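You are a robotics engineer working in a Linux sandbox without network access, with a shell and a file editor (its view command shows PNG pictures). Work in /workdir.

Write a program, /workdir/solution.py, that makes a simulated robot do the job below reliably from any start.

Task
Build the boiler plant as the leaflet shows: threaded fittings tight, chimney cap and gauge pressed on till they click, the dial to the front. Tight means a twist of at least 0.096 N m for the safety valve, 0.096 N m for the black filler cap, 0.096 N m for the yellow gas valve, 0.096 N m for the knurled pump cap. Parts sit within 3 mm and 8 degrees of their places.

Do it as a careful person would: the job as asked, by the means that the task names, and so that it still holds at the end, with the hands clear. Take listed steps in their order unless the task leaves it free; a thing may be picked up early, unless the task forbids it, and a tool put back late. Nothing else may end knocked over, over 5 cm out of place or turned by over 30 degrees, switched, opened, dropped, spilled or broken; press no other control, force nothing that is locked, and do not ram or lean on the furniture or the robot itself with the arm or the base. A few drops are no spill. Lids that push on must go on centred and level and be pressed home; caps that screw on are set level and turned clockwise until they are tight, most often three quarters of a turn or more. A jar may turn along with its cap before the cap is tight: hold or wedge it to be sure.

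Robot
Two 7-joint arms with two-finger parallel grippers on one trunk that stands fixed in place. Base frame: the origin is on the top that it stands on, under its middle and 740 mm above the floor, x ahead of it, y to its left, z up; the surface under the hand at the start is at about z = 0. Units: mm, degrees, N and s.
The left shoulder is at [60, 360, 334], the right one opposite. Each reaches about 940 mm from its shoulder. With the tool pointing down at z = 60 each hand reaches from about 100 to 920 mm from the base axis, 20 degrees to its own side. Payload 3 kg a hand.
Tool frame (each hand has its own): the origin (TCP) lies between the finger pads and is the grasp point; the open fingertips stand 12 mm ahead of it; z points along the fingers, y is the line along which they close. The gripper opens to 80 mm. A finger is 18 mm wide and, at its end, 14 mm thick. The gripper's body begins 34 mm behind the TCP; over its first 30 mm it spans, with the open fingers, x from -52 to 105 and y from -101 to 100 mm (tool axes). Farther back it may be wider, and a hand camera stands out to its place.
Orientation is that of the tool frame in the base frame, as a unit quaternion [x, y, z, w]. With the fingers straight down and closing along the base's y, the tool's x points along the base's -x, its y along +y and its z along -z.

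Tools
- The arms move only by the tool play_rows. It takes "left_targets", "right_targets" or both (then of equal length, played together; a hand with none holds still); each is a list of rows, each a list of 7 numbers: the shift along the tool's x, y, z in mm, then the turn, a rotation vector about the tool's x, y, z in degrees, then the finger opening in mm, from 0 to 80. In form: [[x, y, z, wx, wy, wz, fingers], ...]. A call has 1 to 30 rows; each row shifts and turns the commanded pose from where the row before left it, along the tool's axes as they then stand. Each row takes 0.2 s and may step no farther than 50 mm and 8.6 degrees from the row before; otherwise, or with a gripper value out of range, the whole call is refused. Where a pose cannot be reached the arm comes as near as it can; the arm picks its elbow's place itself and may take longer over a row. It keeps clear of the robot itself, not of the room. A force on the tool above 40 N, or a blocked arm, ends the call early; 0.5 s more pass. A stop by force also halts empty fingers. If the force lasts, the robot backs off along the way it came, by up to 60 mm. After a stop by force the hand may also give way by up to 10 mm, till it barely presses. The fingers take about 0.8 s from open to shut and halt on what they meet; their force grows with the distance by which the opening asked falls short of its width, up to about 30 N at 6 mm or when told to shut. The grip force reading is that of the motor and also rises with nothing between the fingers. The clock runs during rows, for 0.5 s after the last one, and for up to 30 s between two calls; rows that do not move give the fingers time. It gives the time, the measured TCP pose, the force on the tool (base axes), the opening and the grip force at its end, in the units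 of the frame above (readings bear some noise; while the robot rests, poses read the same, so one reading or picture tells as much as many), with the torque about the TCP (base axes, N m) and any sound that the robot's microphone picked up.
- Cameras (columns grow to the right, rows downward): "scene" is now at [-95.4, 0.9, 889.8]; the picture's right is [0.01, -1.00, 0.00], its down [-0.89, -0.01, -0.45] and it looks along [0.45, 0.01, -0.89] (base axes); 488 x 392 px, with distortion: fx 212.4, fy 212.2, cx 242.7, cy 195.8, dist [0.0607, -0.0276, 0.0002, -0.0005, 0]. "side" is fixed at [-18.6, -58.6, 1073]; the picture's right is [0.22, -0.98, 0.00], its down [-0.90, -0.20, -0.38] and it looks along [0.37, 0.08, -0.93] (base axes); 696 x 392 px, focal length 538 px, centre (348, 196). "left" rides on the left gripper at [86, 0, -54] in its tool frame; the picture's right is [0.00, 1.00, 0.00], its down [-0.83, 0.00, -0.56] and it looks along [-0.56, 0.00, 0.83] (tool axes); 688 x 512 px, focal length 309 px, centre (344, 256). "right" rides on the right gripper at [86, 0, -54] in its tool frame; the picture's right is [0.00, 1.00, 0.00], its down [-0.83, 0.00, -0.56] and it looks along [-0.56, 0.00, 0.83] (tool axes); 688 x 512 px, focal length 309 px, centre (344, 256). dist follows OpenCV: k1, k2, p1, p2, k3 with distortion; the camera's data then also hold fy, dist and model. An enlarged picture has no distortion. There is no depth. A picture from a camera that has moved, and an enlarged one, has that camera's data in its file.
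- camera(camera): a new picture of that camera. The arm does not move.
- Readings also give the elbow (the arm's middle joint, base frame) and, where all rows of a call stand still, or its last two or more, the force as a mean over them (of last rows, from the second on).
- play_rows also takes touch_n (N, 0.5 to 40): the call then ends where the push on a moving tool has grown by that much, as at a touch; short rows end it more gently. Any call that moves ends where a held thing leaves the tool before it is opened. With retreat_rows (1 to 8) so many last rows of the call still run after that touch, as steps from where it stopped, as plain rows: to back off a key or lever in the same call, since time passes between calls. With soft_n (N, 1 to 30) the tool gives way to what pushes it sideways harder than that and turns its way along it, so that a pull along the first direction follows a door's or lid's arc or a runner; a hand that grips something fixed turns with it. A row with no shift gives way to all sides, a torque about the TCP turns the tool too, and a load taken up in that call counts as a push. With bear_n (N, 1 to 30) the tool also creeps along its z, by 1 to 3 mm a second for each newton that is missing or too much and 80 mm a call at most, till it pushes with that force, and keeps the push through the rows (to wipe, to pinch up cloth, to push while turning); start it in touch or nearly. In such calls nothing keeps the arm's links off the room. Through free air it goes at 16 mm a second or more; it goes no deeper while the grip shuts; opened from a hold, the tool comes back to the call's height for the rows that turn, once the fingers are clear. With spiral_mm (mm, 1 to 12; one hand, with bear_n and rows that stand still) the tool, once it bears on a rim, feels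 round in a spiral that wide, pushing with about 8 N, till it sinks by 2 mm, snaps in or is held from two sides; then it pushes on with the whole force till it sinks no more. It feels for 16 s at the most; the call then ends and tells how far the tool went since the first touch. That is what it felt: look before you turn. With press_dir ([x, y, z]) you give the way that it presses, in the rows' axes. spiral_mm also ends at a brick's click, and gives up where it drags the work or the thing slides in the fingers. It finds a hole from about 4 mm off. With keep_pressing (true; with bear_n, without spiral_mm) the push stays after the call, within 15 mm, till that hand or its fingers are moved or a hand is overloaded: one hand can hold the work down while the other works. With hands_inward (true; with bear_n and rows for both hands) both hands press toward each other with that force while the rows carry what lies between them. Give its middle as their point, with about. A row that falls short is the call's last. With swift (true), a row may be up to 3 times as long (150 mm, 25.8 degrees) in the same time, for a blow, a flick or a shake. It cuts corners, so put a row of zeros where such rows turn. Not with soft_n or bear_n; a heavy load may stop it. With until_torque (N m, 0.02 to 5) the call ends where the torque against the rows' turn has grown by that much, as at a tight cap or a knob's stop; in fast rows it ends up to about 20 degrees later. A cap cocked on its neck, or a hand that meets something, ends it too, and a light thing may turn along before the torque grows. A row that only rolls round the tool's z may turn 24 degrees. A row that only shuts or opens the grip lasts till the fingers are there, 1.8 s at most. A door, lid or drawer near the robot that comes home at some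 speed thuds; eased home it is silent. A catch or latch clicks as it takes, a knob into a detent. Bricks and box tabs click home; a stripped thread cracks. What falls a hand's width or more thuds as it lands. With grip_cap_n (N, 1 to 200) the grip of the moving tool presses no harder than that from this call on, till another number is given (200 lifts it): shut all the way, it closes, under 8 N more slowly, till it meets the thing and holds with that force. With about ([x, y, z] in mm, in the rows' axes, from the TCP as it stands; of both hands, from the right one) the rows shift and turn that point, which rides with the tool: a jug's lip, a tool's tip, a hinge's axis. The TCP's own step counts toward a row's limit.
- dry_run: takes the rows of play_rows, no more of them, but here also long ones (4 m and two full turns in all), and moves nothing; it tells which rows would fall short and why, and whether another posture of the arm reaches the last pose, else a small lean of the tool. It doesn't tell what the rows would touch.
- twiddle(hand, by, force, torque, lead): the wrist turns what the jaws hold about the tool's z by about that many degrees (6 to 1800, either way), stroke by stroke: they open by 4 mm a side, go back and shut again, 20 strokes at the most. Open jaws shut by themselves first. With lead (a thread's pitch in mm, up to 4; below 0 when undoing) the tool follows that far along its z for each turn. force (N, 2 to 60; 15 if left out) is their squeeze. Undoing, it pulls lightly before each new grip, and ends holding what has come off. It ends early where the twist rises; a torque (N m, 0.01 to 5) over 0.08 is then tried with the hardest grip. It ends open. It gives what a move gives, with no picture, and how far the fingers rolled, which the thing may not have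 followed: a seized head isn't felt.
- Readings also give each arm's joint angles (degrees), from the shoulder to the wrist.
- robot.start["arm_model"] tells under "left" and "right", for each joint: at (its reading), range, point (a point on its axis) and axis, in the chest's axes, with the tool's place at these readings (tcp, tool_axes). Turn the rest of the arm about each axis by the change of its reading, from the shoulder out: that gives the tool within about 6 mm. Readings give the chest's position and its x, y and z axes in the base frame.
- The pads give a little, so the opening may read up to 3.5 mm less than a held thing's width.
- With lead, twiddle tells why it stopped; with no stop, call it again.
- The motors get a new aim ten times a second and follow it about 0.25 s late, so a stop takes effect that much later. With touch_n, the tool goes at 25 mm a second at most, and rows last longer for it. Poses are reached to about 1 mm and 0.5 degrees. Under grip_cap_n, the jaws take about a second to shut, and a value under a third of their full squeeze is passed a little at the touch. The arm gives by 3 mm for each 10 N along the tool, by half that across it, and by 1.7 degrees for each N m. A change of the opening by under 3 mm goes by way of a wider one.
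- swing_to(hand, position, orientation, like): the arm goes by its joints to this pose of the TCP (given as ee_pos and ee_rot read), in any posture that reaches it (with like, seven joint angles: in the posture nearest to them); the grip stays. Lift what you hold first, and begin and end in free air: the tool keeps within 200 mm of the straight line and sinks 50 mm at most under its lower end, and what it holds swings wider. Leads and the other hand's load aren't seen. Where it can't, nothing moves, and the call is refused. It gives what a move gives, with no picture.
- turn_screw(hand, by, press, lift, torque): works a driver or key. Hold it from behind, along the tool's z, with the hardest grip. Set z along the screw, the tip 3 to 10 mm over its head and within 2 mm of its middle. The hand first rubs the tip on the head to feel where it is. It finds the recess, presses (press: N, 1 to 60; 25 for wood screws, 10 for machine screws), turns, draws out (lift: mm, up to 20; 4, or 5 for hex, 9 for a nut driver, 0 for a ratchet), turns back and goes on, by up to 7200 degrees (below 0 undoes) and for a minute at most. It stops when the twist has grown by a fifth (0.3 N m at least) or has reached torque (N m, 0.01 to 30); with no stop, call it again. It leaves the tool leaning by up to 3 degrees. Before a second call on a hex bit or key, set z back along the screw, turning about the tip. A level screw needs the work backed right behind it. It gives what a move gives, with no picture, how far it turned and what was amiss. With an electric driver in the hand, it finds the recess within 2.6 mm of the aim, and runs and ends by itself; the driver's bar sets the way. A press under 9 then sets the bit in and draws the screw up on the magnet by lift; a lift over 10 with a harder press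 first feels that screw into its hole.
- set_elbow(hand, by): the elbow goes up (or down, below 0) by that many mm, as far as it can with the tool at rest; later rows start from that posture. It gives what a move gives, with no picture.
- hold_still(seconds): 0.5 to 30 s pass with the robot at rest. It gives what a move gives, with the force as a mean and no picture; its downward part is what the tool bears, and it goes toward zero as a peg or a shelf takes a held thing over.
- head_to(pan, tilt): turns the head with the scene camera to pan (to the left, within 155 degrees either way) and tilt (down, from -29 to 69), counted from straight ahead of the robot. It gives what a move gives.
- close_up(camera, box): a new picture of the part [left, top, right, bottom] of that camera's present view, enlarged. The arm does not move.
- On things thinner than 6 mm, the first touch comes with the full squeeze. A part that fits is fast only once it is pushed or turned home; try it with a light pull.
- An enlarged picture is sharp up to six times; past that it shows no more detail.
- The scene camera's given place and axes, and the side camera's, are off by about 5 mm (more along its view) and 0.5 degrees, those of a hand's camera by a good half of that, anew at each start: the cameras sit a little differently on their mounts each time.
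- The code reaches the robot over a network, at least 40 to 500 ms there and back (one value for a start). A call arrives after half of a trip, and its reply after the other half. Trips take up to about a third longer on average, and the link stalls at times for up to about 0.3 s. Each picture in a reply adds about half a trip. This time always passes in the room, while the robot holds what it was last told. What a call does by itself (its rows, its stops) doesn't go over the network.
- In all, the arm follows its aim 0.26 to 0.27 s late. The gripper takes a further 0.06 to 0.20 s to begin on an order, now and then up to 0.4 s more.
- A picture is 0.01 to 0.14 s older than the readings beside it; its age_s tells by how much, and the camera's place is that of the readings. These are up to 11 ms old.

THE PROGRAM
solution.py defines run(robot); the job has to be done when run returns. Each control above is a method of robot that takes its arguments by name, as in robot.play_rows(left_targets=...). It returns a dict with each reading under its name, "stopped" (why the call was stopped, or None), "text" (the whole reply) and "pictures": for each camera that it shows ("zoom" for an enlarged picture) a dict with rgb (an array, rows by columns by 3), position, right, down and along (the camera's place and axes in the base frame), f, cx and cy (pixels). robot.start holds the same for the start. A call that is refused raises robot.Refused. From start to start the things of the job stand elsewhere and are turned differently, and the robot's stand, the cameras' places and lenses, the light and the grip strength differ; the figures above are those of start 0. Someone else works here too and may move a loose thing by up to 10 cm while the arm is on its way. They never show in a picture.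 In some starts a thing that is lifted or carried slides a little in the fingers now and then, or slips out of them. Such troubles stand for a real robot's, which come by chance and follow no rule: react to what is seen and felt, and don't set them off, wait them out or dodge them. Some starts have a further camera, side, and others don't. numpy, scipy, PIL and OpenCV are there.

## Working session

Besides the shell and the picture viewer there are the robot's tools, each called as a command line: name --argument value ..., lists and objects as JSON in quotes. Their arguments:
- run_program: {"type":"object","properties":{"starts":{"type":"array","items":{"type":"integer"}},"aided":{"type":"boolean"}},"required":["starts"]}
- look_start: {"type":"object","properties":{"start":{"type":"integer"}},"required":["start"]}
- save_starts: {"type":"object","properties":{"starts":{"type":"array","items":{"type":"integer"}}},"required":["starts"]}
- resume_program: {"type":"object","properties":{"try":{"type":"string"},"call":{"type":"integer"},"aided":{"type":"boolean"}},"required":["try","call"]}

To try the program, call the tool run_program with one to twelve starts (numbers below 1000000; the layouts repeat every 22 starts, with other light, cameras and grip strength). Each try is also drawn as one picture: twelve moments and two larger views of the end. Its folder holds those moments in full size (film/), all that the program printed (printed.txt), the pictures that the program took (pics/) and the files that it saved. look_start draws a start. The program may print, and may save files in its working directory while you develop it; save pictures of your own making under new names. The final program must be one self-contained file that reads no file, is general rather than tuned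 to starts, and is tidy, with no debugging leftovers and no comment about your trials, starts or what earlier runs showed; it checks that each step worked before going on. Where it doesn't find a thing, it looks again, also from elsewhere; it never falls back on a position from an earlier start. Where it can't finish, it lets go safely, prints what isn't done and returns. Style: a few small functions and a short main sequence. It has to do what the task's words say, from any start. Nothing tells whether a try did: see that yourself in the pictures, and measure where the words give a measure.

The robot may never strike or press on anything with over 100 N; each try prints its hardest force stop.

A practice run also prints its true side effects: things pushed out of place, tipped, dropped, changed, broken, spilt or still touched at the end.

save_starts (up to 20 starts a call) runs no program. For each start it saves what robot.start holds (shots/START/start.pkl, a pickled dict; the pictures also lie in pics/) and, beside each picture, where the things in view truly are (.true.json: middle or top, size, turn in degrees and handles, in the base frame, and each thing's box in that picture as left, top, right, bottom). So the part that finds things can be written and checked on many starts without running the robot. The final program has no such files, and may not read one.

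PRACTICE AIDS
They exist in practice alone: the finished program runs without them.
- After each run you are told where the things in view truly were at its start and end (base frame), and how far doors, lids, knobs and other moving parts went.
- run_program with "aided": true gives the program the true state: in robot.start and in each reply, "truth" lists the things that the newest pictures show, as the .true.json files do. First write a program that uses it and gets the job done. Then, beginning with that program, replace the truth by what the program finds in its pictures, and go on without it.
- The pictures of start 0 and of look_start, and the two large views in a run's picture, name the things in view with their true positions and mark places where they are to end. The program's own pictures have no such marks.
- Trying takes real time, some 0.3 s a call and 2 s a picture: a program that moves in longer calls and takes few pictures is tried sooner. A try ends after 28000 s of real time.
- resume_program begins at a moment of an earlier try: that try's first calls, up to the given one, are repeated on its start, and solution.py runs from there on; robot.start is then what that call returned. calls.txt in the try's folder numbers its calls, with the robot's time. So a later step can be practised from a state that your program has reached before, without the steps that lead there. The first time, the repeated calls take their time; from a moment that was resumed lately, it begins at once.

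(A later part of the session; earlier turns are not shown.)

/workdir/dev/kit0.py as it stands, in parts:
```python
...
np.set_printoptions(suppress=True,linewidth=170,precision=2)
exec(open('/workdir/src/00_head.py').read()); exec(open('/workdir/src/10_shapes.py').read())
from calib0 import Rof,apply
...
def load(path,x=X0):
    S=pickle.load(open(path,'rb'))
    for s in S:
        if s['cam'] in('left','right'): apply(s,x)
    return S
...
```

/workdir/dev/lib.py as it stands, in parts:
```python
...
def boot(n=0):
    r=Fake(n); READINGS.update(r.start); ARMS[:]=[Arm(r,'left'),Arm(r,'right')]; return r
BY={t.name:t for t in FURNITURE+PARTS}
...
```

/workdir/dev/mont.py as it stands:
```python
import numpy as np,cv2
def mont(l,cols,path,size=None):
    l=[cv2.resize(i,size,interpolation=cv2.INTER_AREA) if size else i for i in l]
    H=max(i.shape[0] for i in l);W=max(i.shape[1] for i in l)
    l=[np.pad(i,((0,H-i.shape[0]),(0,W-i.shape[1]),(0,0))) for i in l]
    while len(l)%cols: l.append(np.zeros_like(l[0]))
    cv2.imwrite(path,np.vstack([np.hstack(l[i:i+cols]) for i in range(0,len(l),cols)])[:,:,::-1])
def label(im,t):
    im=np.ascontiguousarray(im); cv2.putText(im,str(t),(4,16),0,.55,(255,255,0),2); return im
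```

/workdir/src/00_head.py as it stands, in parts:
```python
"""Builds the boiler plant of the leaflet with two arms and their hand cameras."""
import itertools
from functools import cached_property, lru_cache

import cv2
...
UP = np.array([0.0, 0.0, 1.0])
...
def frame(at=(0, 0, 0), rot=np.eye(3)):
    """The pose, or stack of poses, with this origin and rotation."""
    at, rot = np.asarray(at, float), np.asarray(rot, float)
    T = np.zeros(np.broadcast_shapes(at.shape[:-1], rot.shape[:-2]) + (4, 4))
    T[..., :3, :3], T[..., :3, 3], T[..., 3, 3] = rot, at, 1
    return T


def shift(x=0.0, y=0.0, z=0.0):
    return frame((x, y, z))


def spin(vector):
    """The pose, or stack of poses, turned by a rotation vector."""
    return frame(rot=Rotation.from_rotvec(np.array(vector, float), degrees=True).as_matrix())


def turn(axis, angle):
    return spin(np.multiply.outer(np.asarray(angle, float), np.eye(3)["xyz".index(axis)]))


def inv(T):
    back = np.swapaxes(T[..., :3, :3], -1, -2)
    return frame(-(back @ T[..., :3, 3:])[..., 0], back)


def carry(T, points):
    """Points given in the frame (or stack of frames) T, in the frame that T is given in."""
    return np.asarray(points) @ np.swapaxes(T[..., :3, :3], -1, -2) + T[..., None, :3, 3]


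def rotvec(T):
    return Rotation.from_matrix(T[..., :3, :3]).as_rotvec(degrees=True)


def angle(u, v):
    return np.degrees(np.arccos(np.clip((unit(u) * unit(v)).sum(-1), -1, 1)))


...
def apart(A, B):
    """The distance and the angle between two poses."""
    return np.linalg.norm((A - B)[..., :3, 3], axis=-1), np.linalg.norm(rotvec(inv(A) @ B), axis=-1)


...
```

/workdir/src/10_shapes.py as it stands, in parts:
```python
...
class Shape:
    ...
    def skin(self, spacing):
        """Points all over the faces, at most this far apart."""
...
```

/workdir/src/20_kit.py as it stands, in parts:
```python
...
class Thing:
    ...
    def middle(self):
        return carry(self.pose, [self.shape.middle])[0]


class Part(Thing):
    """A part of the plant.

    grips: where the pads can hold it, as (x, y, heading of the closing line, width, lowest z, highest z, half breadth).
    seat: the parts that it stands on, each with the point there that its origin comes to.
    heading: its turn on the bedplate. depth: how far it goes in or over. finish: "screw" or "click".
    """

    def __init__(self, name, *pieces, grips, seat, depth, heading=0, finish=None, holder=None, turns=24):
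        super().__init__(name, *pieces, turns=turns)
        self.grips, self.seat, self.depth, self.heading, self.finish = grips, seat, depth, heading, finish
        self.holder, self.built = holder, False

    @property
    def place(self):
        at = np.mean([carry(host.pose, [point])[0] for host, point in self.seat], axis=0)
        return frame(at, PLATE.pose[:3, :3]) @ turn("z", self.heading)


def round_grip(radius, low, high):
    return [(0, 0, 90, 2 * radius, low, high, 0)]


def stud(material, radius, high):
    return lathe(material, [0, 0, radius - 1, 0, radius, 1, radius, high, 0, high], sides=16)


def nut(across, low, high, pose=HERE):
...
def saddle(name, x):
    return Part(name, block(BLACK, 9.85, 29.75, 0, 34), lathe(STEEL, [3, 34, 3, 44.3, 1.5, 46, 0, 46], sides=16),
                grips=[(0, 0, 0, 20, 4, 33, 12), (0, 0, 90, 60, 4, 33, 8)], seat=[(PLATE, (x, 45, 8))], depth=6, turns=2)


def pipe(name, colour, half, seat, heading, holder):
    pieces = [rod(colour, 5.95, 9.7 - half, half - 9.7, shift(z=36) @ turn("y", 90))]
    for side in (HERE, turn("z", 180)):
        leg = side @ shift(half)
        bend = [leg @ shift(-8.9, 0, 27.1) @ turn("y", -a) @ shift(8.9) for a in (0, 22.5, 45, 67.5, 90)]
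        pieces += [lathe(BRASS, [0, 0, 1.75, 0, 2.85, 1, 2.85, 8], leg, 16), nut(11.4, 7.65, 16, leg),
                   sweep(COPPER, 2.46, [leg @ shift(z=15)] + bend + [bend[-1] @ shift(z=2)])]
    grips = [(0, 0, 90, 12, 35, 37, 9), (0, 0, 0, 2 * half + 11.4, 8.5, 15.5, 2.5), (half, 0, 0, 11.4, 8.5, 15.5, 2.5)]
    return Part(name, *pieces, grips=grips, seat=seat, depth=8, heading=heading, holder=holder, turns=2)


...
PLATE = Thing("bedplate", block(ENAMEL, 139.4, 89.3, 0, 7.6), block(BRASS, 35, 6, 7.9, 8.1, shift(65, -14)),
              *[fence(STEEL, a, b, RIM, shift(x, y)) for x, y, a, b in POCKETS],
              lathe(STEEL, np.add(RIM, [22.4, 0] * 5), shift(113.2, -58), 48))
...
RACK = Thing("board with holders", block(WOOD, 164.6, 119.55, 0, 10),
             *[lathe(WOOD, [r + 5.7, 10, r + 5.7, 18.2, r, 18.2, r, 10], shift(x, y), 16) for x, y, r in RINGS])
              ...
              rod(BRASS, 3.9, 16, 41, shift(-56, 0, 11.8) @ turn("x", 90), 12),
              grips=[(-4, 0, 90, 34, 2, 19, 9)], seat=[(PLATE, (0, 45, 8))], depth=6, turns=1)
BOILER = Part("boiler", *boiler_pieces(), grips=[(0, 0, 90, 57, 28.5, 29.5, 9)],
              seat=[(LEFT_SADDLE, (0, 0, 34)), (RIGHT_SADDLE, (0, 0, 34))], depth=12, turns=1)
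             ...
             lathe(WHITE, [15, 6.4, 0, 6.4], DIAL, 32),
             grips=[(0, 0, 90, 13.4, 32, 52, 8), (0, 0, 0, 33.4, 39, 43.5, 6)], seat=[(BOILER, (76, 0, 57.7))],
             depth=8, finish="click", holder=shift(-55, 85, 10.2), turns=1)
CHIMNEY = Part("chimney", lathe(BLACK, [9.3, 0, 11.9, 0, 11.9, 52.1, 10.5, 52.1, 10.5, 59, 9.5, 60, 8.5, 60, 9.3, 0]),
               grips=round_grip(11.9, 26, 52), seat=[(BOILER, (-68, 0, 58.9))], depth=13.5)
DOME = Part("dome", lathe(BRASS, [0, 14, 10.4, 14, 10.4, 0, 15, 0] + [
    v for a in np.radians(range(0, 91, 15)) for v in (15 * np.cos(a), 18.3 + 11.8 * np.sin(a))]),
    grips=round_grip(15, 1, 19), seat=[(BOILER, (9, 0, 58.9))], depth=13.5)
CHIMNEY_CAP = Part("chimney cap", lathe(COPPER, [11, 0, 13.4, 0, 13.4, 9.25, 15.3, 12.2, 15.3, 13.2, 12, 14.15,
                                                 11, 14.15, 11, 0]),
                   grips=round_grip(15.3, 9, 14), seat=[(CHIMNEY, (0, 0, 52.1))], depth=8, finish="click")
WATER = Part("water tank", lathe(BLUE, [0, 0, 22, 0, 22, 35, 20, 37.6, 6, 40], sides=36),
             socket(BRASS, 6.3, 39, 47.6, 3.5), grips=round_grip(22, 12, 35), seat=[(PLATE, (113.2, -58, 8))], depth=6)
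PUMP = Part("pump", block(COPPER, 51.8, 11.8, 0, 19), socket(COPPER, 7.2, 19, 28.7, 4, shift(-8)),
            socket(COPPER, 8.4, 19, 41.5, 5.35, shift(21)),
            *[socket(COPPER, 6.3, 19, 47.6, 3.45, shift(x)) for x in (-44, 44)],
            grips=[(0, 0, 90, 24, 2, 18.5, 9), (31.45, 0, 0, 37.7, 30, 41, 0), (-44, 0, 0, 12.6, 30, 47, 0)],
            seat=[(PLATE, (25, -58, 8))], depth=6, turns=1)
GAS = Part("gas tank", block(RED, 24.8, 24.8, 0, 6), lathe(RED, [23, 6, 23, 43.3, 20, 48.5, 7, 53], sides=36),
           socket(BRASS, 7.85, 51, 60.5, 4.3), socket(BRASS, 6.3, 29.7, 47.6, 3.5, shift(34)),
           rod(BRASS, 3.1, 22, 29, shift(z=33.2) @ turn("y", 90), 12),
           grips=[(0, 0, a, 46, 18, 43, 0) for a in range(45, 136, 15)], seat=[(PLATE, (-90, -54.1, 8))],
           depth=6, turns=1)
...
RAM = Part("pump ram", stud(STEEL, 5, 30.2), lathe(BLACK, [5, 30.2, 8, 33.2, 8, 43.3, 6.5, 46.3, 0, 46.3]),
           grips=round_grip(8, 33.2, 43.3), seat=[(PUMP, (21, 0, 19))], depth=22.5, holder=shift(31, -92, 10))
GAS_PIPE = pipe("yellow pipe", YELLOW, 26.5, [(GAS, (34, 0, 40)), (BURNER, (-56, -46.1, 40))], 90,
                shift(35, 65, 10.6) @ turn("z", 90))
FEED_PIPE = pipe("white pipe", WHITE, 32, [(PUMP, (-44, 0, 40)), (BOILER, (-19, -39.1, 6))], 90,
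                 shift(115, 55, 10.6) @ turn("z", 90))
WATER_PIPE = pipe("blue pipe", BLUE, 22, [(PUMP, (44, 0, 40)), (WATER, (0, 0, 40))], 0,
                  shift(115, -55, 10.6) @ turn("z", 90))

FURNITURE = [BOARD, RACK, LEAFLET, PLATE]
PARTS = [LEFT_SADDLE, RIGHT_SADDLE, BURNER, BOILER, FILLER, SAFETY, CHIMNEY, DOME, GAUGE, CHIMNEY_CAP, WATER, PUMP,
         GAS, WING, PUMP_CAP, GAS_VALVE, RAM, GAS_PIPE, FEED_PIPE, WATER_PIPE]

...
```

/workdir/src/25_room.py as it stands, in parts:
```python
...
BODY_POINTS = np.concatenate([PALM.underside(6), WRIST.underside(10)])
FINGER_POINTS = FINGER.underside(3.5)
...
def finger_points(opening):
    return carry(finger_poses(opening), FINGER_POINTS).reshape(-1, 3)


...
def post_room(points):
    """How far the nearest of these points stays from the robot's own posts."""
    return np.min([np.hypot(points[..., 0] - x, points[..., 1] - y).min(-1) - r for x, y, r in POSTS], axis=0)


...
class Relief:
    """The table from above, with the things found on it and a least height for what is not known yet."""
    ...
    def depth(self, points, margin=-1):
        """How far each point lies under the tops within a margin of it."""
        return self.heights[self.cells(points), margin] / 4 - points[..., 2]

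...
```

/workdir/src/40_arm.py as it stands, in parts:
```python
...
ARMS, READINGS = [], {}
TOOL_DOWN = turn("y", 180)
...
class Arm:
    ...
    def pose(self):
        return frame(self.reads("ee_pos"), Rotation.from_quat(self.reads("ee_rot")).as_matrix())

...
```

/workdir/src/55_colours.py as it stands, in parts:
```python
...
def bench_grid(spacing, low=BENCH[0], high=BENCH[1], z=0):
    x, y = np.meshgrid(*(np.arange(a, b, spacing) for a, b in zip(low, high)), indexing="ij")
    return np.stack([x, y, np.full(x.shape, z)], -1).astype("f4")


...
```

View /workdir/tmp/a.png

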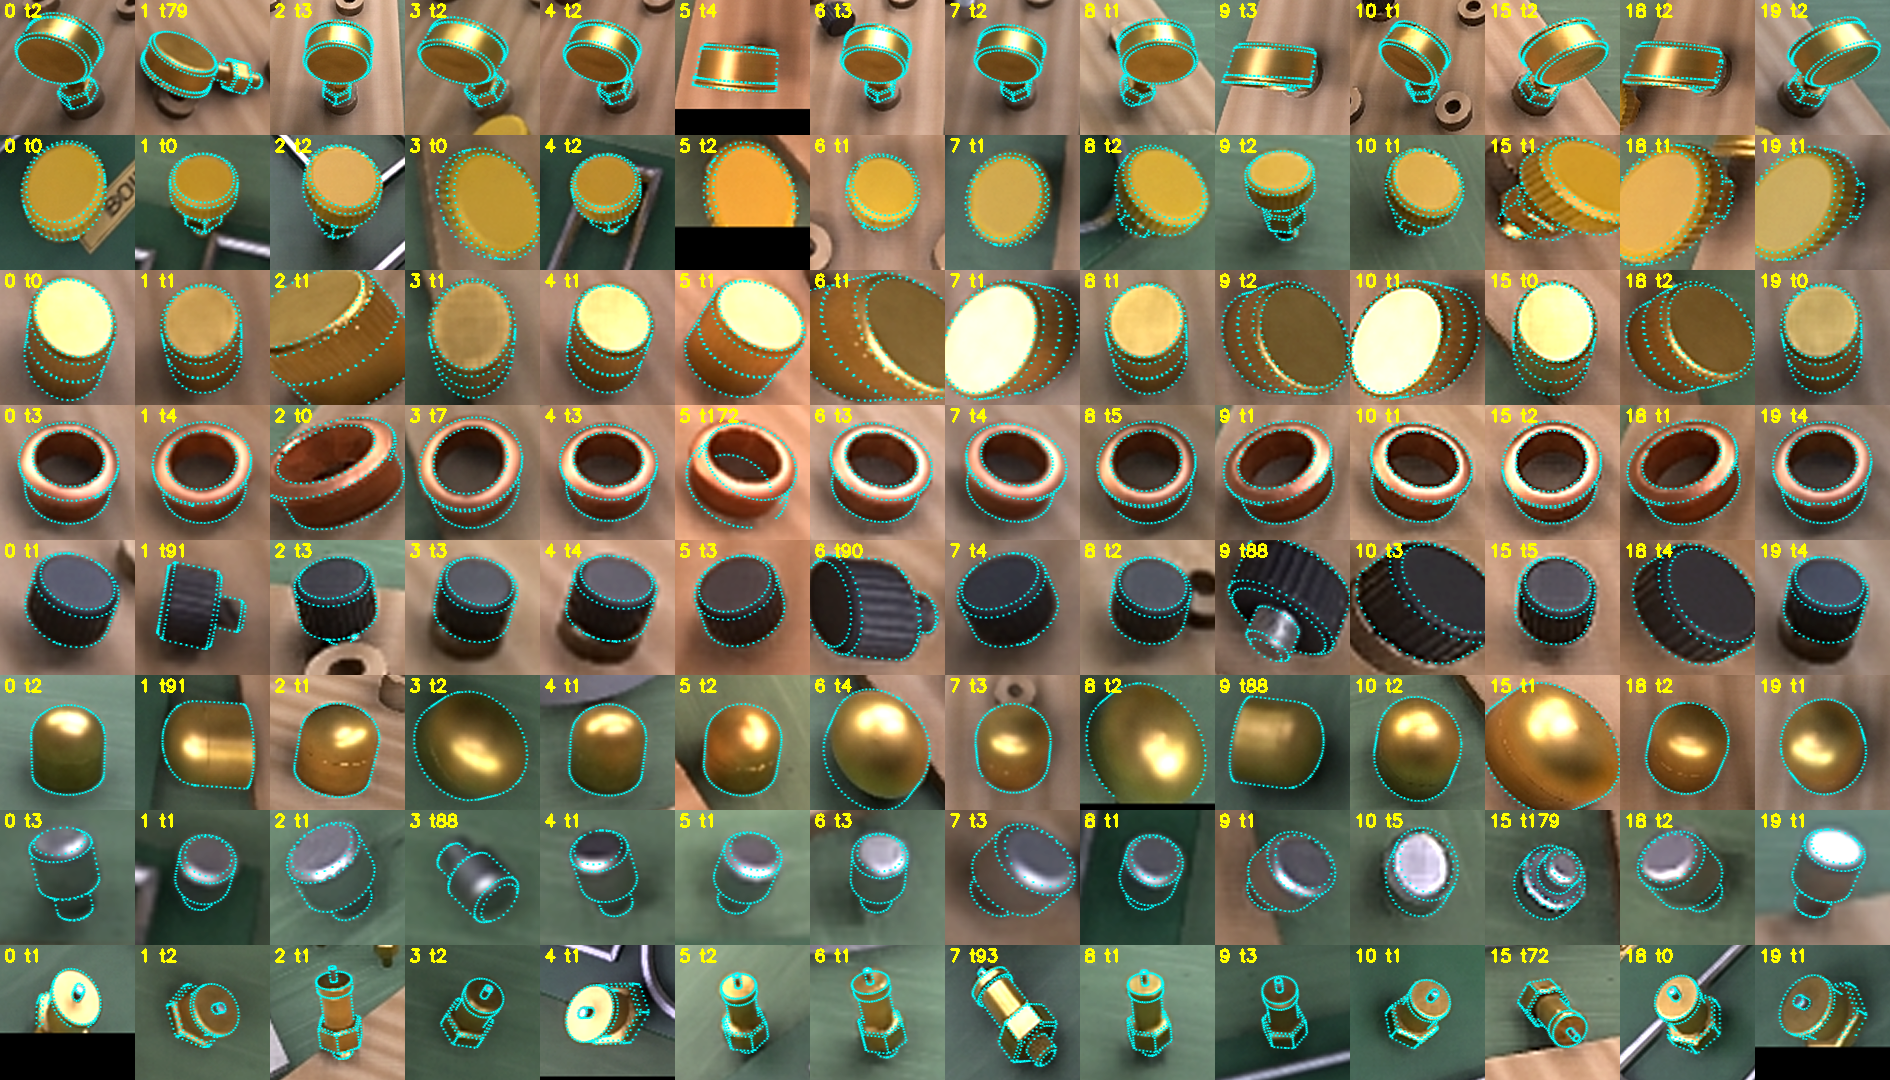

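```bash
cd /workdir; export OMP_NUM_THREADS=1 OPENBLAS_NUM_THREADS=1; mkdir -p bak; cp -r src bak/src_1920; python3 - <<'E'
import re
p='src/20_kit.py'; s=open(p).read()
a=s.index('class Part(Thing)'); b=s.index('def stud')
s=s[:a]+'''class Part(Thing):
    """A part of the plant.

    grips: the pairs of faces that the pads can hold. holder: where its holder on the board has it.
    seat: the one or two things that it stands on, each with the point there that it comes to.
    depth: how far it goes in or over. finish: "screw" or "click".
    """

    def __init__(self, name, *pieces, grips, seat, depth, finish=None, holder=None, turns=24):
        super().__init__(name, *pieces, turns=turns)
        self.grips, self.seat, self.depth, self.finish = grips, seat, depth, finish
        self.holder, self.built, self.round = holder, False, turns > 2

    @property
    def place(self):
        points = np.array([carry(host.pose, [point])[0] for host, point in self.seat])
        x, y, _ = points[1] - points[0] if len(points) > 1 else PLATE.pose[:3, 0]
        return frame(points.mean(0)) @ turn("z", np.degrees(np.arctan2(y, x)))


def faces(width, low, high, half_breadth=0, headings=(0,), x=0, rolls=(0,)):
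    """Pairs of faces to grip: the frame midway (y runs across them), the width, half the height and breadth."""
    return [(shift(x, 0, (low + high) / 2) @ turn("z", heading) @ turn("x", roll), width, (high - low) / 2, half_breadth)
            for heading in headings for roll in rolls]


'''+s[b:]
s=s.replace("grips=[(0, 0, 0, 20, 4, 33, 12), (0, 0, 90, 60, 4, 33, 8)], seat=[(PLATE, (x, 45, 8))], depth=6, turns=2)","grips=faces(19.7, 1, 33, 16, [90]) + faces(59.5, 1, 33, 9), seat=[(PLATE, (x, 45, 8))], depth=6, turns=2)")
s=s.replace("def pipe(name, colour, half, seat, heading, holder):","def pipe(name, colour, half, seat, holder):")
s=s.replace("""    grips = [(0, 0, 90, 12, 35, 37, 9), (0, 0, 0, 2 * half + 11.4, 8.5, 15.5, 2.5), (half, 0, 0, 11.4, 8.5, 15.5, 2.5)]
    return Part(name, *pieces, grips=grips, seat=seat, depth=8, heading=heading, holder=holder, turns=2)""",
"""    grips = faces(11.9, 36, 36, half - 10, rolls=(0, -13, 13, -26, 26)) + faces(11.4, 8, 15.5, 3, [90], half)
    return Part(name, *pieces, grips=grips + faces(2 * half + 11.4, 8, 15.5, 3, [90]), seat=seat, depth=8,
                holder=holder @ turn("z", 90), turns=2)""")
s=s.replace("grips=[(-4, 0, 90, 34, 2, 19, 9)]","grips=faces(33.6, 1, 19, 25)")
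s=s.replace("grips=[(0, 0, 90, 57, 28.5, 29.5, 9)]","grips=faces(56.9, 28.4, 28.4, 20)")
s=re.sub(r"round_grip\(([\d.]+),",lambda m:"faces(%g,"%(2*float(m.group(1))),s)
s=s.replace("grips=[(0, 0, 90, 13.4, 32, 52, 8), (0, 0, 0, 33.4, 39, 43.5, 6)]","grips=faces(13.4, 31, 52, 10) + faces(33.4, 41.2, 41.2, 6, [90])")
s=s.replace("grips=[(0, 0, 90, 24, 2, 18.5, 9), (31.45, 0, 0, 37.7, 30, 41, 0), (-44, 0, 0, 12.6, 30, 47, 0)]","grips=faces(23.6, 1, 18.5, 25)")
s=s.replace("grips=[(0, 0, a, 46, 18, 43, 0) for a in range(45, 136, 15)]","grips=faces(46, 8, 43, 0, range(-60, 61, 15))")
s=s.replace("""40))], 90,
                shift(35, 65, 10.6) @ turn("z", 90))""","40))], shift(35, 65, 10.6))")
s=s.replace("""6))], 90,
                 shift(115, 55, 10.6) @ turn("z", 90))""","6))], shift(115, 55, 10.6))")
s=s.replace("""40))], 0,
                  shift(115, -55, 10.6) @ turn("z", 90))""","40))], shift(115, -55, 10.6))")
s+='''

def loose():
    return [part for part in PARTS if part.pose is not None and not part.built]
'''
open(p,'w').write(s)
p='src/00_head.py'; s=open(p).read()
s=s.replace("import itertools\n","import itertools\nfrom collections import namedtuple\n")
open(p,'w').write(s)
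E
cat > src/60_grasp.py <<'E'


# ---------------------------------------------------------------- choosing grasps

Grasp = namedtuple("Grasp", "cost arm pose width opening goal")
Goal = namedtuple("Goal", "poses hosts depth finish")
RELEASE = 5
CHANCE = np.random.default_rng(1)


def ticks(half, step):
    return np.arange(-(half // step), half // step + 1) * step


def firmness(tools, half_height, half_breadth):
    """For each tool pose, how widely (mm) the pads bear on a face; what lies near their edges counts less."""
    face = [(x, 0, z) for x in ticks(half_breadth, 1 + half_breadth / 8) for z in ticks(half_height, 1 + half_height / 8)]
    on_pad = carry(inv(tools), face)[..., ::2] - [0, 3]
    weight = np.clip((9 - abs(on_pad).max(2)) / 4, 0, 1)
    share = weight[..., None] / (weight.sum(1)[:, None, None] + 1e-6)
    return np.sqrt((share * on_pad ** 2).sum((1, 2)) - ((share * on_pad).sum(1) ** 2).sum(1) + 0.3) * weight.max(1)


def in_the_hands_way(tools, width, points):
    """For each tool pose, whether the fingers or the palm would meet one of these points on their way there."""
    x, y, z = np.moveaxis(carry(inv(tools).astype("f4"), points), 2, 0)
    out = abs(y) - width / 2
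    fingers = (abs(x) < 10.5) & (z < 13) & (out > 0.6) & (out < 22 + np.clip(-z, 0, 12))
    return (fingers | (abs(x) < 20) & (z < -33.3)).any(1)


@lru_cache(3)
def holds(part):
    """The tool poses, in a part's frame, in which the pads can hold it, their widths, and how poor each hold is."""
    found, points = [], part.shape.skin(1.5 + part.shape.radius / 25)
    for centre, width, high, broad in part.grips:
        x, z, tilt = np.array(list(itertools.product(ticks(max(broad, 8), 1.5 + broad / 8), ticks(high + 8, 1 + high / 8),
                                                     range(0, 360, 10)))).T
        tools = frame(np.c_[x, 0 * x, z]) @ turn("y", tilt) @ TOOL_DOWN @ shift(z=-3)
        firm, tools = firmness(tools, high, broad), centre @ tools
        flaw = 6 / (firm + 0.01) + abs(x) / 15 + abs(tools[:, 0, 3]) * part.shape.area / 15000 + max(width - 68, 0) / 3
        keep = np.nonzero(firm > 0.8)[0]
        keep = keep[~np.concatenate([in_the_hands_way(tools[k], width, points) for k in np.array_split(keep, 20)])]
        for flip in (0,) if part.round else (0, 180):
            found.append((tools[keep] @ turn("z", flip), np.full(len(keep), width), flaw[keep]))
    return [np.concatenate(column) for column in zip(*found)]


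def lean_costs(poses, tools, widths):
    """For each hold (rows) and each pose of the part (columns), what the tool's lean costs; the table bars some."""
    x, y, z, height = np.moveaxis(poses[:, 2] @ tools, 2, 0)
    lowest = np.minimum.reduce([12 * z - 9 * abs(x) - (widths[:, None] / 2 + 17) * abs(y),
                                -36 * z - 18 * abs(x) - 99 * abs(y) - 3, 100 * x - 50 * z - 22 * abs(y) - 3])
    return 6 * (1 + z) + 8 * y * y + 100 * ((z > -0.4) | (height + lowest < 0.9))


def stance_costs(arms, tools, opening, relief):
    """For each arm (rows) and each tool pose (columns), what it costs to have the hand there."""
    costs, room = np.full((len(arms), len(tools)), 100.0), relief.room(tools, finger_points(opening))
    free = np.nonzero(room >= 0.9)[0]
    room[free] = np.minimum(room[free], 0.7 * relief.room(tools[free], BODY_POINTS) + 0.2)
    free = free[room[free] >= 0.9]
    for row, arm in zip(costs, arms if len(free) else []):
        strain = arm.strain(tools[free], relief)[1]
        row[free] = 5 / room[free] + strain + 100 * (strain > 8)
    return costs


def setting_costs(arms, tools, leans, opening, relief, goal):
    """What each stance costs for setting a part down; one that is to be screwed needs room to turn clockwise."""
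    costs, free = np.full((len(arms), len(tools)), 100.0), leans < 100
    costs[:, free] = stance_costs(arms, tools[free], opening, relief) + leans[free]
    if goal.finish == "screw":
        ahead = [np.roll(costs, k, 1).clip(0, 10) for k in range(1, len(tools) // 6 + 1)]
        costs += np.mean(np.maximum.accumulate(ahead), axis=0) / 2 + 100 * (leans > 0.05)
    return costs


def level_twins(part):
    """The part's symmetries; those of a round part begin with its y level."""
    return turn("z", np.degrees(np.arctan2(part.pose[2, 1], part.pose[2, 0])) * part.round) @ part.twins


def plan(part, goal, limit, without=(), whim=0):
    """The cheapest grasp, under a limit, with which an arm can take a part to a goal."""
    (tools, widths, flaws), twins = holds(part), level_twins(part)
    starts, ends = part.pose @ twins, (goal.poses()[:, None] @ part.twins).reshape(-1, 4, 4)
    least = flaws + lean_costs(starts, tools, widths).min(1) + whim * CHANCE.random(len(tools))
    which = np.nonzero(least < limit)[0]
    least = least[which] + [lean_costs(ends, tools[k], widths[k]).min(1) for k in [which]][0]
    relief, best, met = Relief([part, *without]), None, set()
    for floor, k in sorted(zip(least, which))[:400]:
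        if floor + 1.5 > limit or len(met) > 60:
            break
        taking, setting = (lean_costs(poses, tools[k:k + 1], widths[k:k + 1])[0] for poses in (starts, ends))
        free = np.nonzero(taking < 100)[0]
        costs = setting_costs(ARMS, ends @ tools[k], setting, widths[k] + RELEASE, relief, goal).min(1)
        for gap in (16, 7) if floor + costs.min() - setting.min() < limit else ():
            opening = min(widths[k] + gap, 80)
            total = stance_costs(ARMS, starts[free] @ tools[k], opening, relief) + taking[free] + costs[:, None]
            total += floor - taking.min() - setting.min() + 6 / (opening - widths[k]) + whim * CHANCE.random(total.shape)
            side, twin = np.unravel_index(total.argmin(), total.shape)
            if total.min() < limit:
                best, limit = Grasp(total.min(), ARMS[side], twins[free[twin]] @ tools[k], widths[k], opening, goal), total.min()
        if best:
            met.add(k)
    return best


def final_goal(part):
    return Goal(lambda: part.place[None], [host for host, _ in part.seat], part.depth, part.finish)


def holder_goal(part):
    """The part's holder, if it has one and that is free."""
    if part.holder is not None:
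        points = carry(RACK.pose @ part.holder, part.shape.cloud)
        if Relief([part, RACK]).depth(points, 3).max() < 0:
            return Goal(lambda: (RACK.pose @ part.holder)[None], [RACK], 8, None)


def table_goal(part, sides):
    """Free spots of the bare table between the arms, for a part with one of these sides up."""
    spots, relief = bench_grid(20, (170, -420), (540, 500)).reshape(-1, 3), Relief([part])
    ring = bench_grid(15, (-120, -120), (121, 121)).reshape(-1, 3)
    reach, heights = np.linalg.norm(ring, axis=1), relief.depth(spots[:, None] + ring)
    cost = (np.maximum(heights - reach / 3, 0) ** 2).mean(1) ** 0.5 + np.linalg.norm(spots - [300, PLATE.pose[1, 3] / 2, 0], axis=1) / 60
    cost += 100 * (heights[:, reach < part.shape.radius] > 0).any(1) + np.maximum(130 - post_room(spots[:, None]), 0) / 5
    cost += 20 * (abs(carry(inv(PLATE.pose), spots)) < [180, 130, 99]).all(1)
    poses = []
    for _ in range(2):
        spot = spots[cost.argmin()]
        cost[np.linalg.norm(spots - spot, axis=1) < 120] += 50
        for side in spin(sides) @ frame(-part.shape.middle):
            headings = [0] if part.round and side[2, 2] > 0.9 else range(0, 360, 45)
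            poses.append(shift(*spot[:2], -carry(side, part.shape.corners)[:, 2].min()) @ turn("z", headings) @ side)
    return Goal(lambda: np.concatenate(poses), [], 0, None)
E
cat > dev/g1.py <<'E'
exec(open('/workdir/dev/lib.py').read())
boot(0)
def load_found(n):
    poses,m=pickle.load(open(f'data/found{n}.pkl','rb')); ARMS[0].mount,ARMS[1].mount=m
    for k,p in poses.items():
        t=BY[k]; t.pose=p
        if t in PARTS:
            t.built=False
            if angle(p[:3,2],UP)<5: t.pose=frame(t.middle)@turn('z',rotvec(p)[2])@frame(-t.shape.middle)
def show(g,part):
    if not g: return 'none'
    W=g.pose; T=part.pose@W
    return '%.1f %s w%.0f/%.0f z%.0f lean%.0f/%.0f'%(g.cost,g.arm.side[0],g.width,g.opening,W[2,3],angle(T[:3,2],-UP),angle(W[:3,2],-UP))
if __name__=='__main__':
  for n in map(int,sys.argv[1:]):
    load_found(n); t0=time.process_time(); print('== layout',n)
    for part in PARTS:
        t1=time.process_time(); g=plan(part,final_goal(part),25); s=show(g,part); tilt=angle(part.pose[:3,2],UP)
        if not g or g.cost>12:
            h=holder_goal(part)
            s+=' | holder '+(show(plan(part,h,30),part) if h else '-')+' | table '+show(plan(part,table_goal(part,[(0,0,0)]),30),part)
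        print('  %-12s %s t%3.0f %.1fs %s'%(part.name,part.middle.round(),tilt,time.process_time()-t1,s))
        part.pose=part.place; part.built=True
    print('  total %.0fs'%(time.process_time()-t0))
E
python3 dev/g1.py 0 1
```

```text
== layout 0
  left saddle  [209. 384.  33.] t  0 1.7s 6.2 r w20/36 z29 lean10/10
  right saddle [161. 153.  23.] t  0 0.4s 2.4 r w60/76 z29 lean0/0
  burner       [328. 330.  34.] t  0 0.8s 3.7 r w34/41 z26 lean0/0
  boiler       [480. 321.  46.] t  0 0.3s 4.6 l w57/73 z38 lean10/10
  filler cap   [ 268. -334.   20.] t  0 1.4s 5.5 l w19/35 z18 lean0/0
  safety valve [ 378. -474.   22.] t  0 1.7s 5.4 r w14/30 z35 lean0/0
  chimney      [271. 190.  40.] t  0 0.2s 2.5 r w24/40 z39 lean0/0
  dome         [ 153. -151.   15.] t  0 2.4s 3.9 l w30/46 z17 lean0/0
  gauge        [ 303. -229.   39.] t  0 0.2s 2.1 l w13/29 z42 lean0/0
  chimney cap  [ 271. -415.   17.] t  0 2.7s 7.5 l w31/47 z20 lean10/10
  water tank   [168. 247.  25.] t  0 2.4s 5.3 r w44/60 z29 lean10/10
  pump         [405. 351.  35.] t  0 0.6s none | holder - | table 2.7 r w24/40 z23 lean0/0
  gas tank     [356. 454.  31.] t  0 1.9s 5.7 l w46/62 z38 lean10/10
  wing valve   [ 177. -284.   10.] t  0 4.6s 13.5 l w12/28 z21 lean10/10 | holder 14.4 l w12/28 z21 lean10/10 | table 11.8 l w12/28 z19 lean10/10
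  pump cap     [ 338. -390.   23.] t  0 3.8s none | holder - | table 3.6 l w23/39 z21 lean10/10
  gas valve    [371. -28.  24.] t  0 15.4s none | holder 7.9 l w23/30 z33 lean20/20 | table 7.8 l w23/30 z33 lean20/20
  pump ram     [ 386. -352.   33.] t  0 1.7s 4.0 l w16/32 z44 lean10/10
  yellow pipe  [351. 123.  14.] t 70 1.6s none | holder none | table none
  white pipe   [501. -33.  21.] t  0 14.0s none | holder none | table none
  blue pipe    [ 486. -315.   21.] t 70 5.1s none | holder none | table 9.7 l w55/71 z18 lean30/40
  total 63s
== layout 1
  left saddle  [368. 142.  33.] t  0 0.9s 2.8 r w20/36 z29 lean0/0
  right saddle [244. -46.  23.] t  0 0.3s 2.4 l w20/36 z26 lean0/0
  burner       [329. 282.  35.] t  0 0.8s 3.7 r w34/41 z26 lean0/0
  boiler       [480. 273.  47.] t  0 0.3s 4.5 r w57/73 z38 lean10/10
  filler cap   [ 298. -374.   19.] t 91 9.3s none | holder none | table none
  safety valve [ 393. -504.   22.] t  0 1.6s 4.0 r w14/30 z35 lean0/0
  chimney      [271. 141.  41.] t  0 0.2s 2.5 r w24/40 z39 lean0/0
  dome         [ 395. -205.   15.] t 91 4.1s none | holder - | table none
  gauge        [ 305. -323.   20.] t 79 3.5s none | holder none | table none
  chimney cap  [ 271. -465.   17.] t  0 6.6s 12.4 r w31/47 z18 lean10/10 | holder - | table 12.2 r w31/47 z20 lean10/10
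  water tank   [214. 284.  35.] t  0 2.7s 4.3 r w44/60 z29 lean10/10
  pump         [405. 303.  35.] t  0 0.8s none | holder - | table 2.6 r w24/40 z21 lean0/0
  gas tank     [227. 191.  41.] t  0 2.1s 2.7 r w46/62 z28 lean0/0
  wing valve   [ 457. -177.   18.] t  0 6.0s 12.8 l w12/19 z21 lean10/10 | holder 14.4 l w12/19 z21 lean10/10 | table 7.0 l w12/28 z19 lean10/10
  pump cap     [ 340. -450.   23.] t  0 6.4s none | holder - | table 5.5 r w23/39 z21 lean10/10
  gas valve    [ 464. -133.   24.] t  0 24.4s none | holder none | table none
  pump ram     [ 255. -172.   23.] t  0 1.7s 4.0 l w16/32 z44 lean10/10
  yellow pipe  [ 191. -183.   21.] t  0 1.4s 4.1 l w12/28 z44 lean10/10
  white pipe   [469.  42.  15.] t 67 2.8s none | holder none | table none
  blue pipe    [ 595. -393.   21.] t  0 0.8s none | holder 2.5 r w12/28 z34 lean0/0 | table 2.5 r w12/28 z34 lean0/0
  total 77s
```

```bash
cd /workdir; export OMP_NUM_THREADS=1 OPENBLAS_NUM_THREADS=1; python3 - <<'E'
p='src/20_kit.py'; s=open(p).read()
s=s.replace("grips=faces(23.6, 1, 18.5, 25)","grips=faces(23.6, 1, 18.5, 25) + faces(37.7, 25, 41.5, 0, [90], 31.45)")
s=s.replace("CHIMNEY_CAP, WATER, PUMP,\n         GAS,","CHIMNEY_CAP, PUMP, WATER,\n         GAS,")
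open(p,'w').write(s)
E
cat > dev/g2.py <<'E'
__name__='x'
exec(open('/workdir/dev/g1.py').read())
PLATE.pose=shift(380,0,0)
print(len(BODY_POINTS),len(FINGER_POINTS))
for part in PARTS:
    if part.round and part not in (CHIMNEY,DOME,RAM):
        R=Relief([part]); c,w,h,b=part.grips[0]
        print(part.name,' '.join('%3d'%a for a in range(0,360,5)[:72:1])[:0])
        for z in c[2,3]+h+np.array([-6,0,4,7]):
            T=part.place@turn('z',np.arange(0,360,5)+90)@shift(z=z)@TOOL_DOWN
            f=R.room(T,finger_points(w+5)); bd=R.room(T,BODY_POINTS)
            ch=lambda r:''.join('.' if v<0.9 else str(min(int(v),9)) for v in r)
            print('  z%4.1f'%z,ch(f),ch(bd))
    part.pose=part.place; part.built=True
E
python3 dev/g2.py
```

```text
2424 443
filler cap 
  z12.8 .........2223333333333333222.................2223333333333333222........ 999999999999999999999999999999999999999999999999999999999999999999999999
  z18.8 ........333333333333333333333...............333333333333333333333....... 999999999999999999999999999999999999999999999999999999999999999999999999
  z22.8 .......23444444444444444444432.............23444444444444444444432...... 999999999999999999999999999999999999999999999999999999999999999999999999
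  z25.8 ......1235777777777777777775321...........1235777777777777777775321..... 999999999999999999999999999999999999999999999999999999999999999999999999
safety valve 
  z31.0 555555556888999999999999988865555555555555556888999999999999988865555555 999999999999999999999999999999999999999999999999999999999999999999999999
  z37.0 999999999999999999999999999999999999999999999999999999999999999999999999 999999999999999999999999999999999999999999999999999999999999999999999999
  z41.0 999999999999999999999999999999999999999999999999999999999999999999999999 999999999999999999999999999999999999999999999999999999999999999999999999
  z44.0 999999999999999999999999999999999999999999999999999999999999999999999999 999999999999999999999999999999999999999999999999999999999999999999999999
chimney cap 
  z 8.0 555555555555555555555555555555555555555555555555555555555555555555555555 999999999999999999999999999999999999999999999999999999999999999999999999
  z14.0 555555555555555555555555555555555555555555555555555555555555555555555555 999999999999999999999999999999999999999999999999999999999999999999999999
  z18.0 555555555555555555555555555555555555555555555555555555555555555555555555 999999999999999999999999999999999999999999999999999999999999999999999999
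  z21.0 555555555555555555555555555555555555555555555555555555555555555555555555 999999999999999999999999999999999999999999999999999999999999999999999999
water tank 
  z29.0 .......15889999999999999998851.............15889999999999999998851...... 999999999999999953............589995...........2599998............589999
  z35.0 .....244588999999999999999885442.........244588999999999999999885442.... 999999999999999953...........1599995..........14899998...........1599999
  z39.0 .....258888999999999999999888852.........258888999999999999999888852.... 999999999999999953...........3799995..........25899998...........3799999
  z42.0 .....258899999999999999999998852.........258899999999999999999998852.... 999999999999999953...........3899995.........136899998...........3899999
wing valve 
  z12.0 .........111.1...111...1.111.................111.1...111...1.111........ 66669982.........................................................1598666
  z18.0 .........111.1...111...1.111.................111.1...111...1.111........ 99999983.........................................................3899999
  z22.0 .........2222222222222222222.................2222222222222222222........ 999999841.......................................................14899999
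  z25.0 .........3555555555555555553.................3555555555555555553........ 999999852...................................1...................25899999
pump cap 
  z17.5 .........2355555555555555532.................2355555555555555532........ 99999982.........................................................2599999
  z23.5 ........133555555555555555331...............133555555555555555331....... 999999841.......................................................13899999
  z27.5 ........133555555555555555331...............133555555555555555331....... 999999853...................................1...................35899999
  z30.5 ........133555555555555555331...............133555555555555555331....... 9999999731.................1................11.................137999999
gas valve 
  z23.4 555555555555555555555555555555555555555555555555555555555555555555555555 999999998553........3899996561.........899998553........3899999999999999
  z29.4 999999999999999999999999999999999999999999999999999999999999999999999999 999999998553........3899998581.........899998553........3899999999999999
  z33.4 999999999999999999999999999999999999999999999999999999999999999999999999 999999998553........3899999881.........899998553........3899999999999999
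  z36.4 999999999999999999999999999999999999999999999999999999999999999999999999 999999998553........3899999881.........899998553........3899999999999999
```

```bash
cd /workdir; export OMP_NUM_THREADS=1 OPENBLAS_NUM_THREADS=1; cat > src/60_grasp.py <<'E'


# ---------------------------------------------------------------- choosing grasps

Grasp = namedtuple("Grasp", "cost arm pose width opening goal")
Goal = namedtuple("Goal", "pose hosts depth finish")
RELEASE, BARRED = 5, 100
CHANCE = np.random.default_rng(1)


def ticks(half, step):
    return np.arange(-(half // step), half // step + 1) * step


def pad_places(face, points, width):
    """Where (x, z) the pads can close on a face without the hand meeting these points, and how widely they bear."""
    size, out = np.linalg.norm(face, axis=1).max(), abs(points[:, 1]) - width / 2
    across = ticks(size + 7, 1.3 + size / 12)
    aside = abs(points[:, 0] - across[:, None])
    fingers = (aside < 10.5) & (out > 0.6) & (out < 34)
    deepest = np.where(fingers, points[:, 2] - 13, np.where(aside < 20, points[:, 2] + 33.2, 99)).min(1)
    places = np.stack(np.broadcast_arrays(across[:, None], np.minimum(across - 3, deepest[:, None])), -1).reshape(-1, 2)
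    on_pad = face[:, ::2] - places[:, None] - [0, 3]
    weight = np.clip((9 - abs(on_pad).max(2)) / 4, 0, 1)[..., None]
    share = weight / (weight.sum(1, keepdims=True) + 1e-6)
    scatter = ((share * on_pad ** 2).sum(1) - (share * on_pad).sum(1) ** 2).sum(1)
    return places, np.minimum(np.sqrt(scatter + 0.5), 4.5) * weight.max((1, 2))


@lru_cache(None)
def holds(part):
    """Tool poses, in a part's frame, that hold it: each with its width, its flaw and a number for its direction."""
    found, skin = [], part.shape.skin(1.5 + part.shape.radius / 40)
    for (centre, width, high, broad), tilt in itertools.product(part.grips, range(-175, 181, 5)):
        turned = turn("y", tilt) @ TOOL_DOWN
        face = [(x, 0, z) for x in ticks(broad, 1 + broad / 6) for z in ticks(high, 1 + high / 8)]
        places, firm = pad_places(carry(inv(turned), face), carry(inv(centre @ turned), skin), width)
        places, firm = places[firm > 0.8], firm[firm > 0.8]
        tools = turned @ frame(np.insert(places, 1, 0, axis=1))
        flaw = 7 / firm + abs(tools[:, 0, 3]) * (0.05 + part.shape.area / 15000) + max(width - 66, 0) / 4
        drawn_back = tools[:, :3, 3] * -np.sign(turned[:3, 2].round(3))
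        better = (drawn_back >= drawn_back[:, None] - 1).all(2) & (flaw < flaw[:, None] + 0.03)
        rank = flaw - 0.02 * drawn_back.sum(1) + np.arange(len(flaw)) * 1e-7
        keep = ~(better & (rank < rank[:, None])).any(1)
        for flip in (0,) if part.round else (0, 180):
            found.append(np.broadcast_arrays(width, flaw[keep], len(found)) + (centre @ tools[keep] @ turn("z", flip),))
    return [np.concatenate(column) for column in zip(*found)]


def lean_costs(poses, tools, widths):
    """For each hold (rows) and each pose of the part (columns), what the tool's lean costs; the table bars some."""
    x, y, z, height = np.moveaxis(poses[:, 2] @ tools, 2, 0)
    lowest = np.minimum.reduce([12 * z - 9 * abs(x) - (widths[:, None] / 2 + 17) * abs(y),
                                -36 * z - 18 * abs(x) - 99 * abs(y), 100 * x - 50 * z - 22 * abs(y)])
    return 4 * (1 + z) + 2 * abs(x) + 5 * abs(y) + BARRED * ((z > -0.35) | (height + lowest < 0.9))


def reach_costs(poses, tools, leans, kinds, relief):
    """These lean costs plus the strain, for each arm; holds of one direction count alike."""
    k, t = np.nonzero(leans < BARRED)
    _, first, same = np.unique(kinds[k] * len(poses) + t, return_index=True, return_inverse=True)
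    costs = np.array([leans, leans])
    for arm, cost in zip(ARMS, costs if len(k) else []):
        strain = arm.strain(poses[t[first]] @ tools[k[first]], relief)[1][same]
        cost[k, t] += strain + BARRED * (strain > 8)
    return costs


def room_costs(tools, opening, relief, wanted=True):
    """For each wanted tool pose, what the nearness of things to the hand costs."""
    room, free = np.zeros(len(tools)), np.ones(len(tools), bool) & wanted
    room[free] = relief.room(tools[free], finger_points(opening))
    room[room > 0.9] = np.minimum(room[room > 0.9], 0.6 * relief.room(tools[room > 0.9], BODY_POINTS) + 0.2)
    return np.where(room > 0.9, 5 / room.clip(0.9), BARRED)


def with_room_to_turn(costs, goal):
    """Costs of stances round a part's axis, raised for a part to be screwed where the hand can't turn clockwise."""
    ahead = [np.roll(costs, k, -1).clip(0, 12) for k in range(costs.shape[-1] // 6 + 1)]
    return costs + (np.mean(np.maximum.accumulate(ahead), axis=0) - ahead[0]) / 2 * (goal.finish == "screw")


def plan(part, goal, limit, relief, whim):
    """The cheapest grasp under a limit with which an arm can take a part to a goal."""
    twins = turn("z", np.degrees(np.arctan2(part.pose[2, 1], part.pose[2, 0])) * part.round) @ part.twins
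    (widths, flaws, kinds, tools), both = holds(part), (part.pose @ twins, goal.pose() @ part.twins)
    leans = [lean_costs(poses, tools, widths) for poses in both]
    keep = flaws + leans[0].min(1) + leans[1].min(1) + 2 < limit
    widths, flaws, kinds, tools = widths[keep], flaws[keep], kinds[keep], tools[keep]
    taking, setting = (reach_costs(poses, tools, lean[keep], kinds, relief) for poses, lean in zip(both, leans))
    taking += flaws[:, None] + whim * CHANCE.random((2, kinds.max(initial=0) + 1, len(twins)))[:, kinds]
    floors, best, budget = (taking.min(2) + setting.min(2)).min(0) + 1.5, None, 600
    for k in np.argsort(floors):
        budget -= 10 if best else 1
        if floors[k] > limit or budget < 0:
            break
        room = room_costs(both[1] @ tools[k], widths[k] + RELEASE, relief, setting[:, k].min(0) < limit)
        costs = taking[:, k] + with_room_to_turn(setting[:, k] + room, goal).min(1, keepdims=True)
        for opening in np.minimum(widths[k] + [16, 7], 80):
            total = costs + 8 / (opening - widths[k])
            total += room_costs(both[0] @ tools[k], opening, relief, total.min(0) < limit)
            side, twin = np.unravel_index(total.argmin(), total.shape)
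            if total.min() < limit:
                limit = total.min()
                best = Grasp(limit, ARMS[side], twins[twin] @ tools[k], widths[k], opening, goal)
    return best


def first_plan(part, goals, whim=0):
    """The cheapest grasp toward the first of these goals that there is one for."""
    relief = Relief([part])
    return next(filter(None, (plan(part, goal, limit + whim, relief, whim) for goal in goals for limit in (7, 30))), None)


def final_goal(part):
    return Goal(lambda: part.place, [host for host, _ in part.seat], part.depth, part.finish)


def holder_goals(part):
    """The part's holder, if it has one, that is free, and the part does not stand upright in or near it."""
    if part.holder is None or apart(frame(part.pose[:3, 3]), frame((RACK.pose @ part.holder)[:3, 3]))[0] < 6 * part.pose[2, 2]:
        return []
    free = Relief([part, RACK]).depth(carry(RACK.pose @ part.holder, part.shape.cloud), 3).max() < 0
    return [Goal(lambda: RACK.pose @ part.holder, [RACK], 8, None)] * int(free)


def free_spots(part):
    """Two spots of the bare table, between the arms, that have room round them for the hand."""
    spots, ring = bench_grid(20, (170, -420), (540, 500)).reshape(-1, 3), bench_grid(15, (-135, -135), (136, 136)).reshape(-1, 3)
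    reach, heights = np.linalg.norm(ring, axis=1), Relief([part]).depth(spots[:, None] + ring)
    cost = np.sqrt((np.maximum(heights - reach / 8, 0) ** 2).mean(1)) + np.maximum(150 - post_room(spots[:, None]), 0) / 5
    cost += BARRED * (heights[:, reach < part.shape.radius - 5] > 0).any(1) + abs(spots - [300, 0, 0]).sum(1) / 80
    cost += 20 * (abs(carry(inv(PLATE.pose), spots)) < [180, 130, 99]).all(1)
    best = spots[cost.argmin()]
    return best, spots[(cost + BARRED * (np.linalg.norm(spots - best, axis=1) < 120)).argmin()]


def table_goals(part):
    """Poses on the bare table for a part: upright ones, then lying ones."""
    spots = free_spots(part)
    for side in spin([(0, 0, 0), (0, 90, 0)] + [(90, 0, 0), (-90, 0, 0)][:2 - len(part.twins) // 2 * (1 + part.round)]):
        side = side @ frame(-part.shape.middle)
        for spot, heading in itertools.product(spots, [0] if part.round and side[2, 2] > 0.9 else range(0, 360, 45)):
            pose = shift(*spot[:2], -carry(side, part.shape.corners)[:, 2].min()) @ turn("z", heading) @ side
            if side[2, 2] > 0.9 or abs(part.pose[2, 2]) < 0.9 or part.pose[2, 2] < 0:
                yield Goal(lambda pose=pose: pose, [], 0, None)


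def leads_on(part, goal):
    """Whether a part that has come to this goal could go on to its place or its holder."""
    now, part.pose = part.pose, goal.pose()
    onward = first_plan(part, [final_goal(part)] + holder_goals(part))
    part.pose = now
    return onward


def next_grasp(part, whim):
    """The grasp that takes a part to its place, or else to where it can be taken afresh."""
    direct = first_plan(part, [final_goal(part)] + holder_goals(part), whim)
    steps = (first_plan(part, [goal], whim) for goal in table_goals(part))
    return direct or next((step for step in steps if step and leads_on(part, step.goal)), None)
E
cat > dev/g1.py <<'E'
exec(open('/workdir/dev/lib.py').read())
boot(0)
def load_found(n):
    poses,m=pickle.load(open(f'data/found{n}.pkl','rb')); ARMS[0].mount,ARMS[1].mount=m
    for k,p in poses.items():
        t=BY[k]; t.pose=p
        if t in PARTS:
            t.built=False
            if angle(p[:3,2],UP)<5.5 or t is CHIMNEY_CAP: t.pose=frame(t.middle)@turn('z',rotvec(p)[2])@frame(-t.shape.middle)
            t.pose=shift(z=max(0,-carry(t.pose,t.shape.corners)[:,2].min()))@t.pose
def show(g,part):
    if not g: return 'NONE'
    W=g.pose; T=part.pose@W; kind='table' if not g.goal.hosts else 'holder' if g.goal.hosts==[RACK] else 'final'
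    return '%s %.1f %s w%.0f/%.0f lean%.0f/%.0f'%(kind,g.cost,g.arm.side[0],g.width,g.opening,angle(T[:3,2],-UP),angle((g.goal.pose()@W)[:3,2],-UP))
def on_plate(p): return (abs(carry(inv(PLATE.pose)@p.pose,p.shape.corners))<[145,95,999]).all(1).any()
if __name__=='__main__':
  for n in map(int,sys.argv[1:]):
    load_found(n); t0=time.process_time(); print('== layout',n)
    for part in [p for p in PARTS if on_plate(p)]:
        t1=time.process_time(); g=first_plan(part,itertools.chain(holder_goals(part),table_goals(part)))
        print('  clear %-12s t%3.0f %.1fs %s'%(part.name,angle(part.pose[:3,2],UP),time.process_time()-t1,show(g,part)))
        part.pose=g.goal.pose() if g else None
    for part in PARTS:
        t1=time.process_time(); s=''
        if part.pose is not None:
          head='  %-12s %s t%3.0f'%(part.name,part.middle.round(),angle(part.pose[:3,2],UP))
          for k in range(4):
            g=next_grasp(part,0); s+=show(g,part)+' > '
            if not g: break
            part.pose=g.goal.pose()
            if s.split(' > ')[-2].startswith('final'): break
          if k or not g or g.cost>8 or time.process_time()-t1>2: print(head,'%.1fs'%(time.process_time()-t1),s)
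        part.pose=part.place; part.built=True
    print('  total %.0fs'%(time.process_time()-t0))
E
python3 dev/g1.py 0 1
```

```text
== layout 0
  clear gas valve    t  0 0.7s holder 4.5 l w23/39 lean0/0
  clear yellow pipe  t 70 1.0s holder 28.7 r w11/27 lean31/40
  chimney cap  [ 271. -415.   17.] t  0 0.5s final 8.3 l w31/47 lean5/5 > 
  wing valve   [ 177. -284.   10.] t  0 0.7s final 16.1 l w12/28 lean20/20 > 
  pump cap     [ 338. -390.   23.] t  0 1.5s final 10.6 l w23/39 lean15/15 > 
  white pipe   [501. -33.  21.] t  0 26.7s NONE > 
  blue pipe    [ 486. -315.   21.] t 70 1.9s holder 15.6 r w55/71 lean40/30 > final 8.0 r w12/28 lean13/13 > 
  total 39s
== layout 1
  clear dome         t 91 1.2s table 8.7 l w30/46 lean4/5
  clear wing valve   t  0 0.7s holder 8.0 l w12/28 lean5/5
  clear gas valve    t  0 0.4s table 7.3 r w23/39 lean25/25
  clear white pipe   t 67 0.2s holder 20.1 l w11/27 lean27/40
  filler cap   [ 298. -374.   19.] t 91 3.0s table 16.8 r w19/26 lean4/6 > final 14.1 r w19/35 lean40/50 > 
  dome         [230.   0.  15.] t 90 0.3s final 12.5 l w30/46 lean30/60 > 
  gauge        [ 305. -323.   20.] t 79 3.5s NONE > 
  chimney cap  [ 271. -465.   17.] t  0 0.3s final 9.9 l w31/47 lean20/20 > 
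  wing valve   [ 329. -396.   20.] t  0 0.9s final 10.0 l w12/28 lean5/5 > 
  pump cap     [ 340. -450.   23.] t  0 1.0s final 11.2 l w23/39 lean20/20 > 
  blue pipe    [ 595. -393.   21.] t  0 0.8s final 12.2 r w12/28 lean20/20 > 
  total 14s
```

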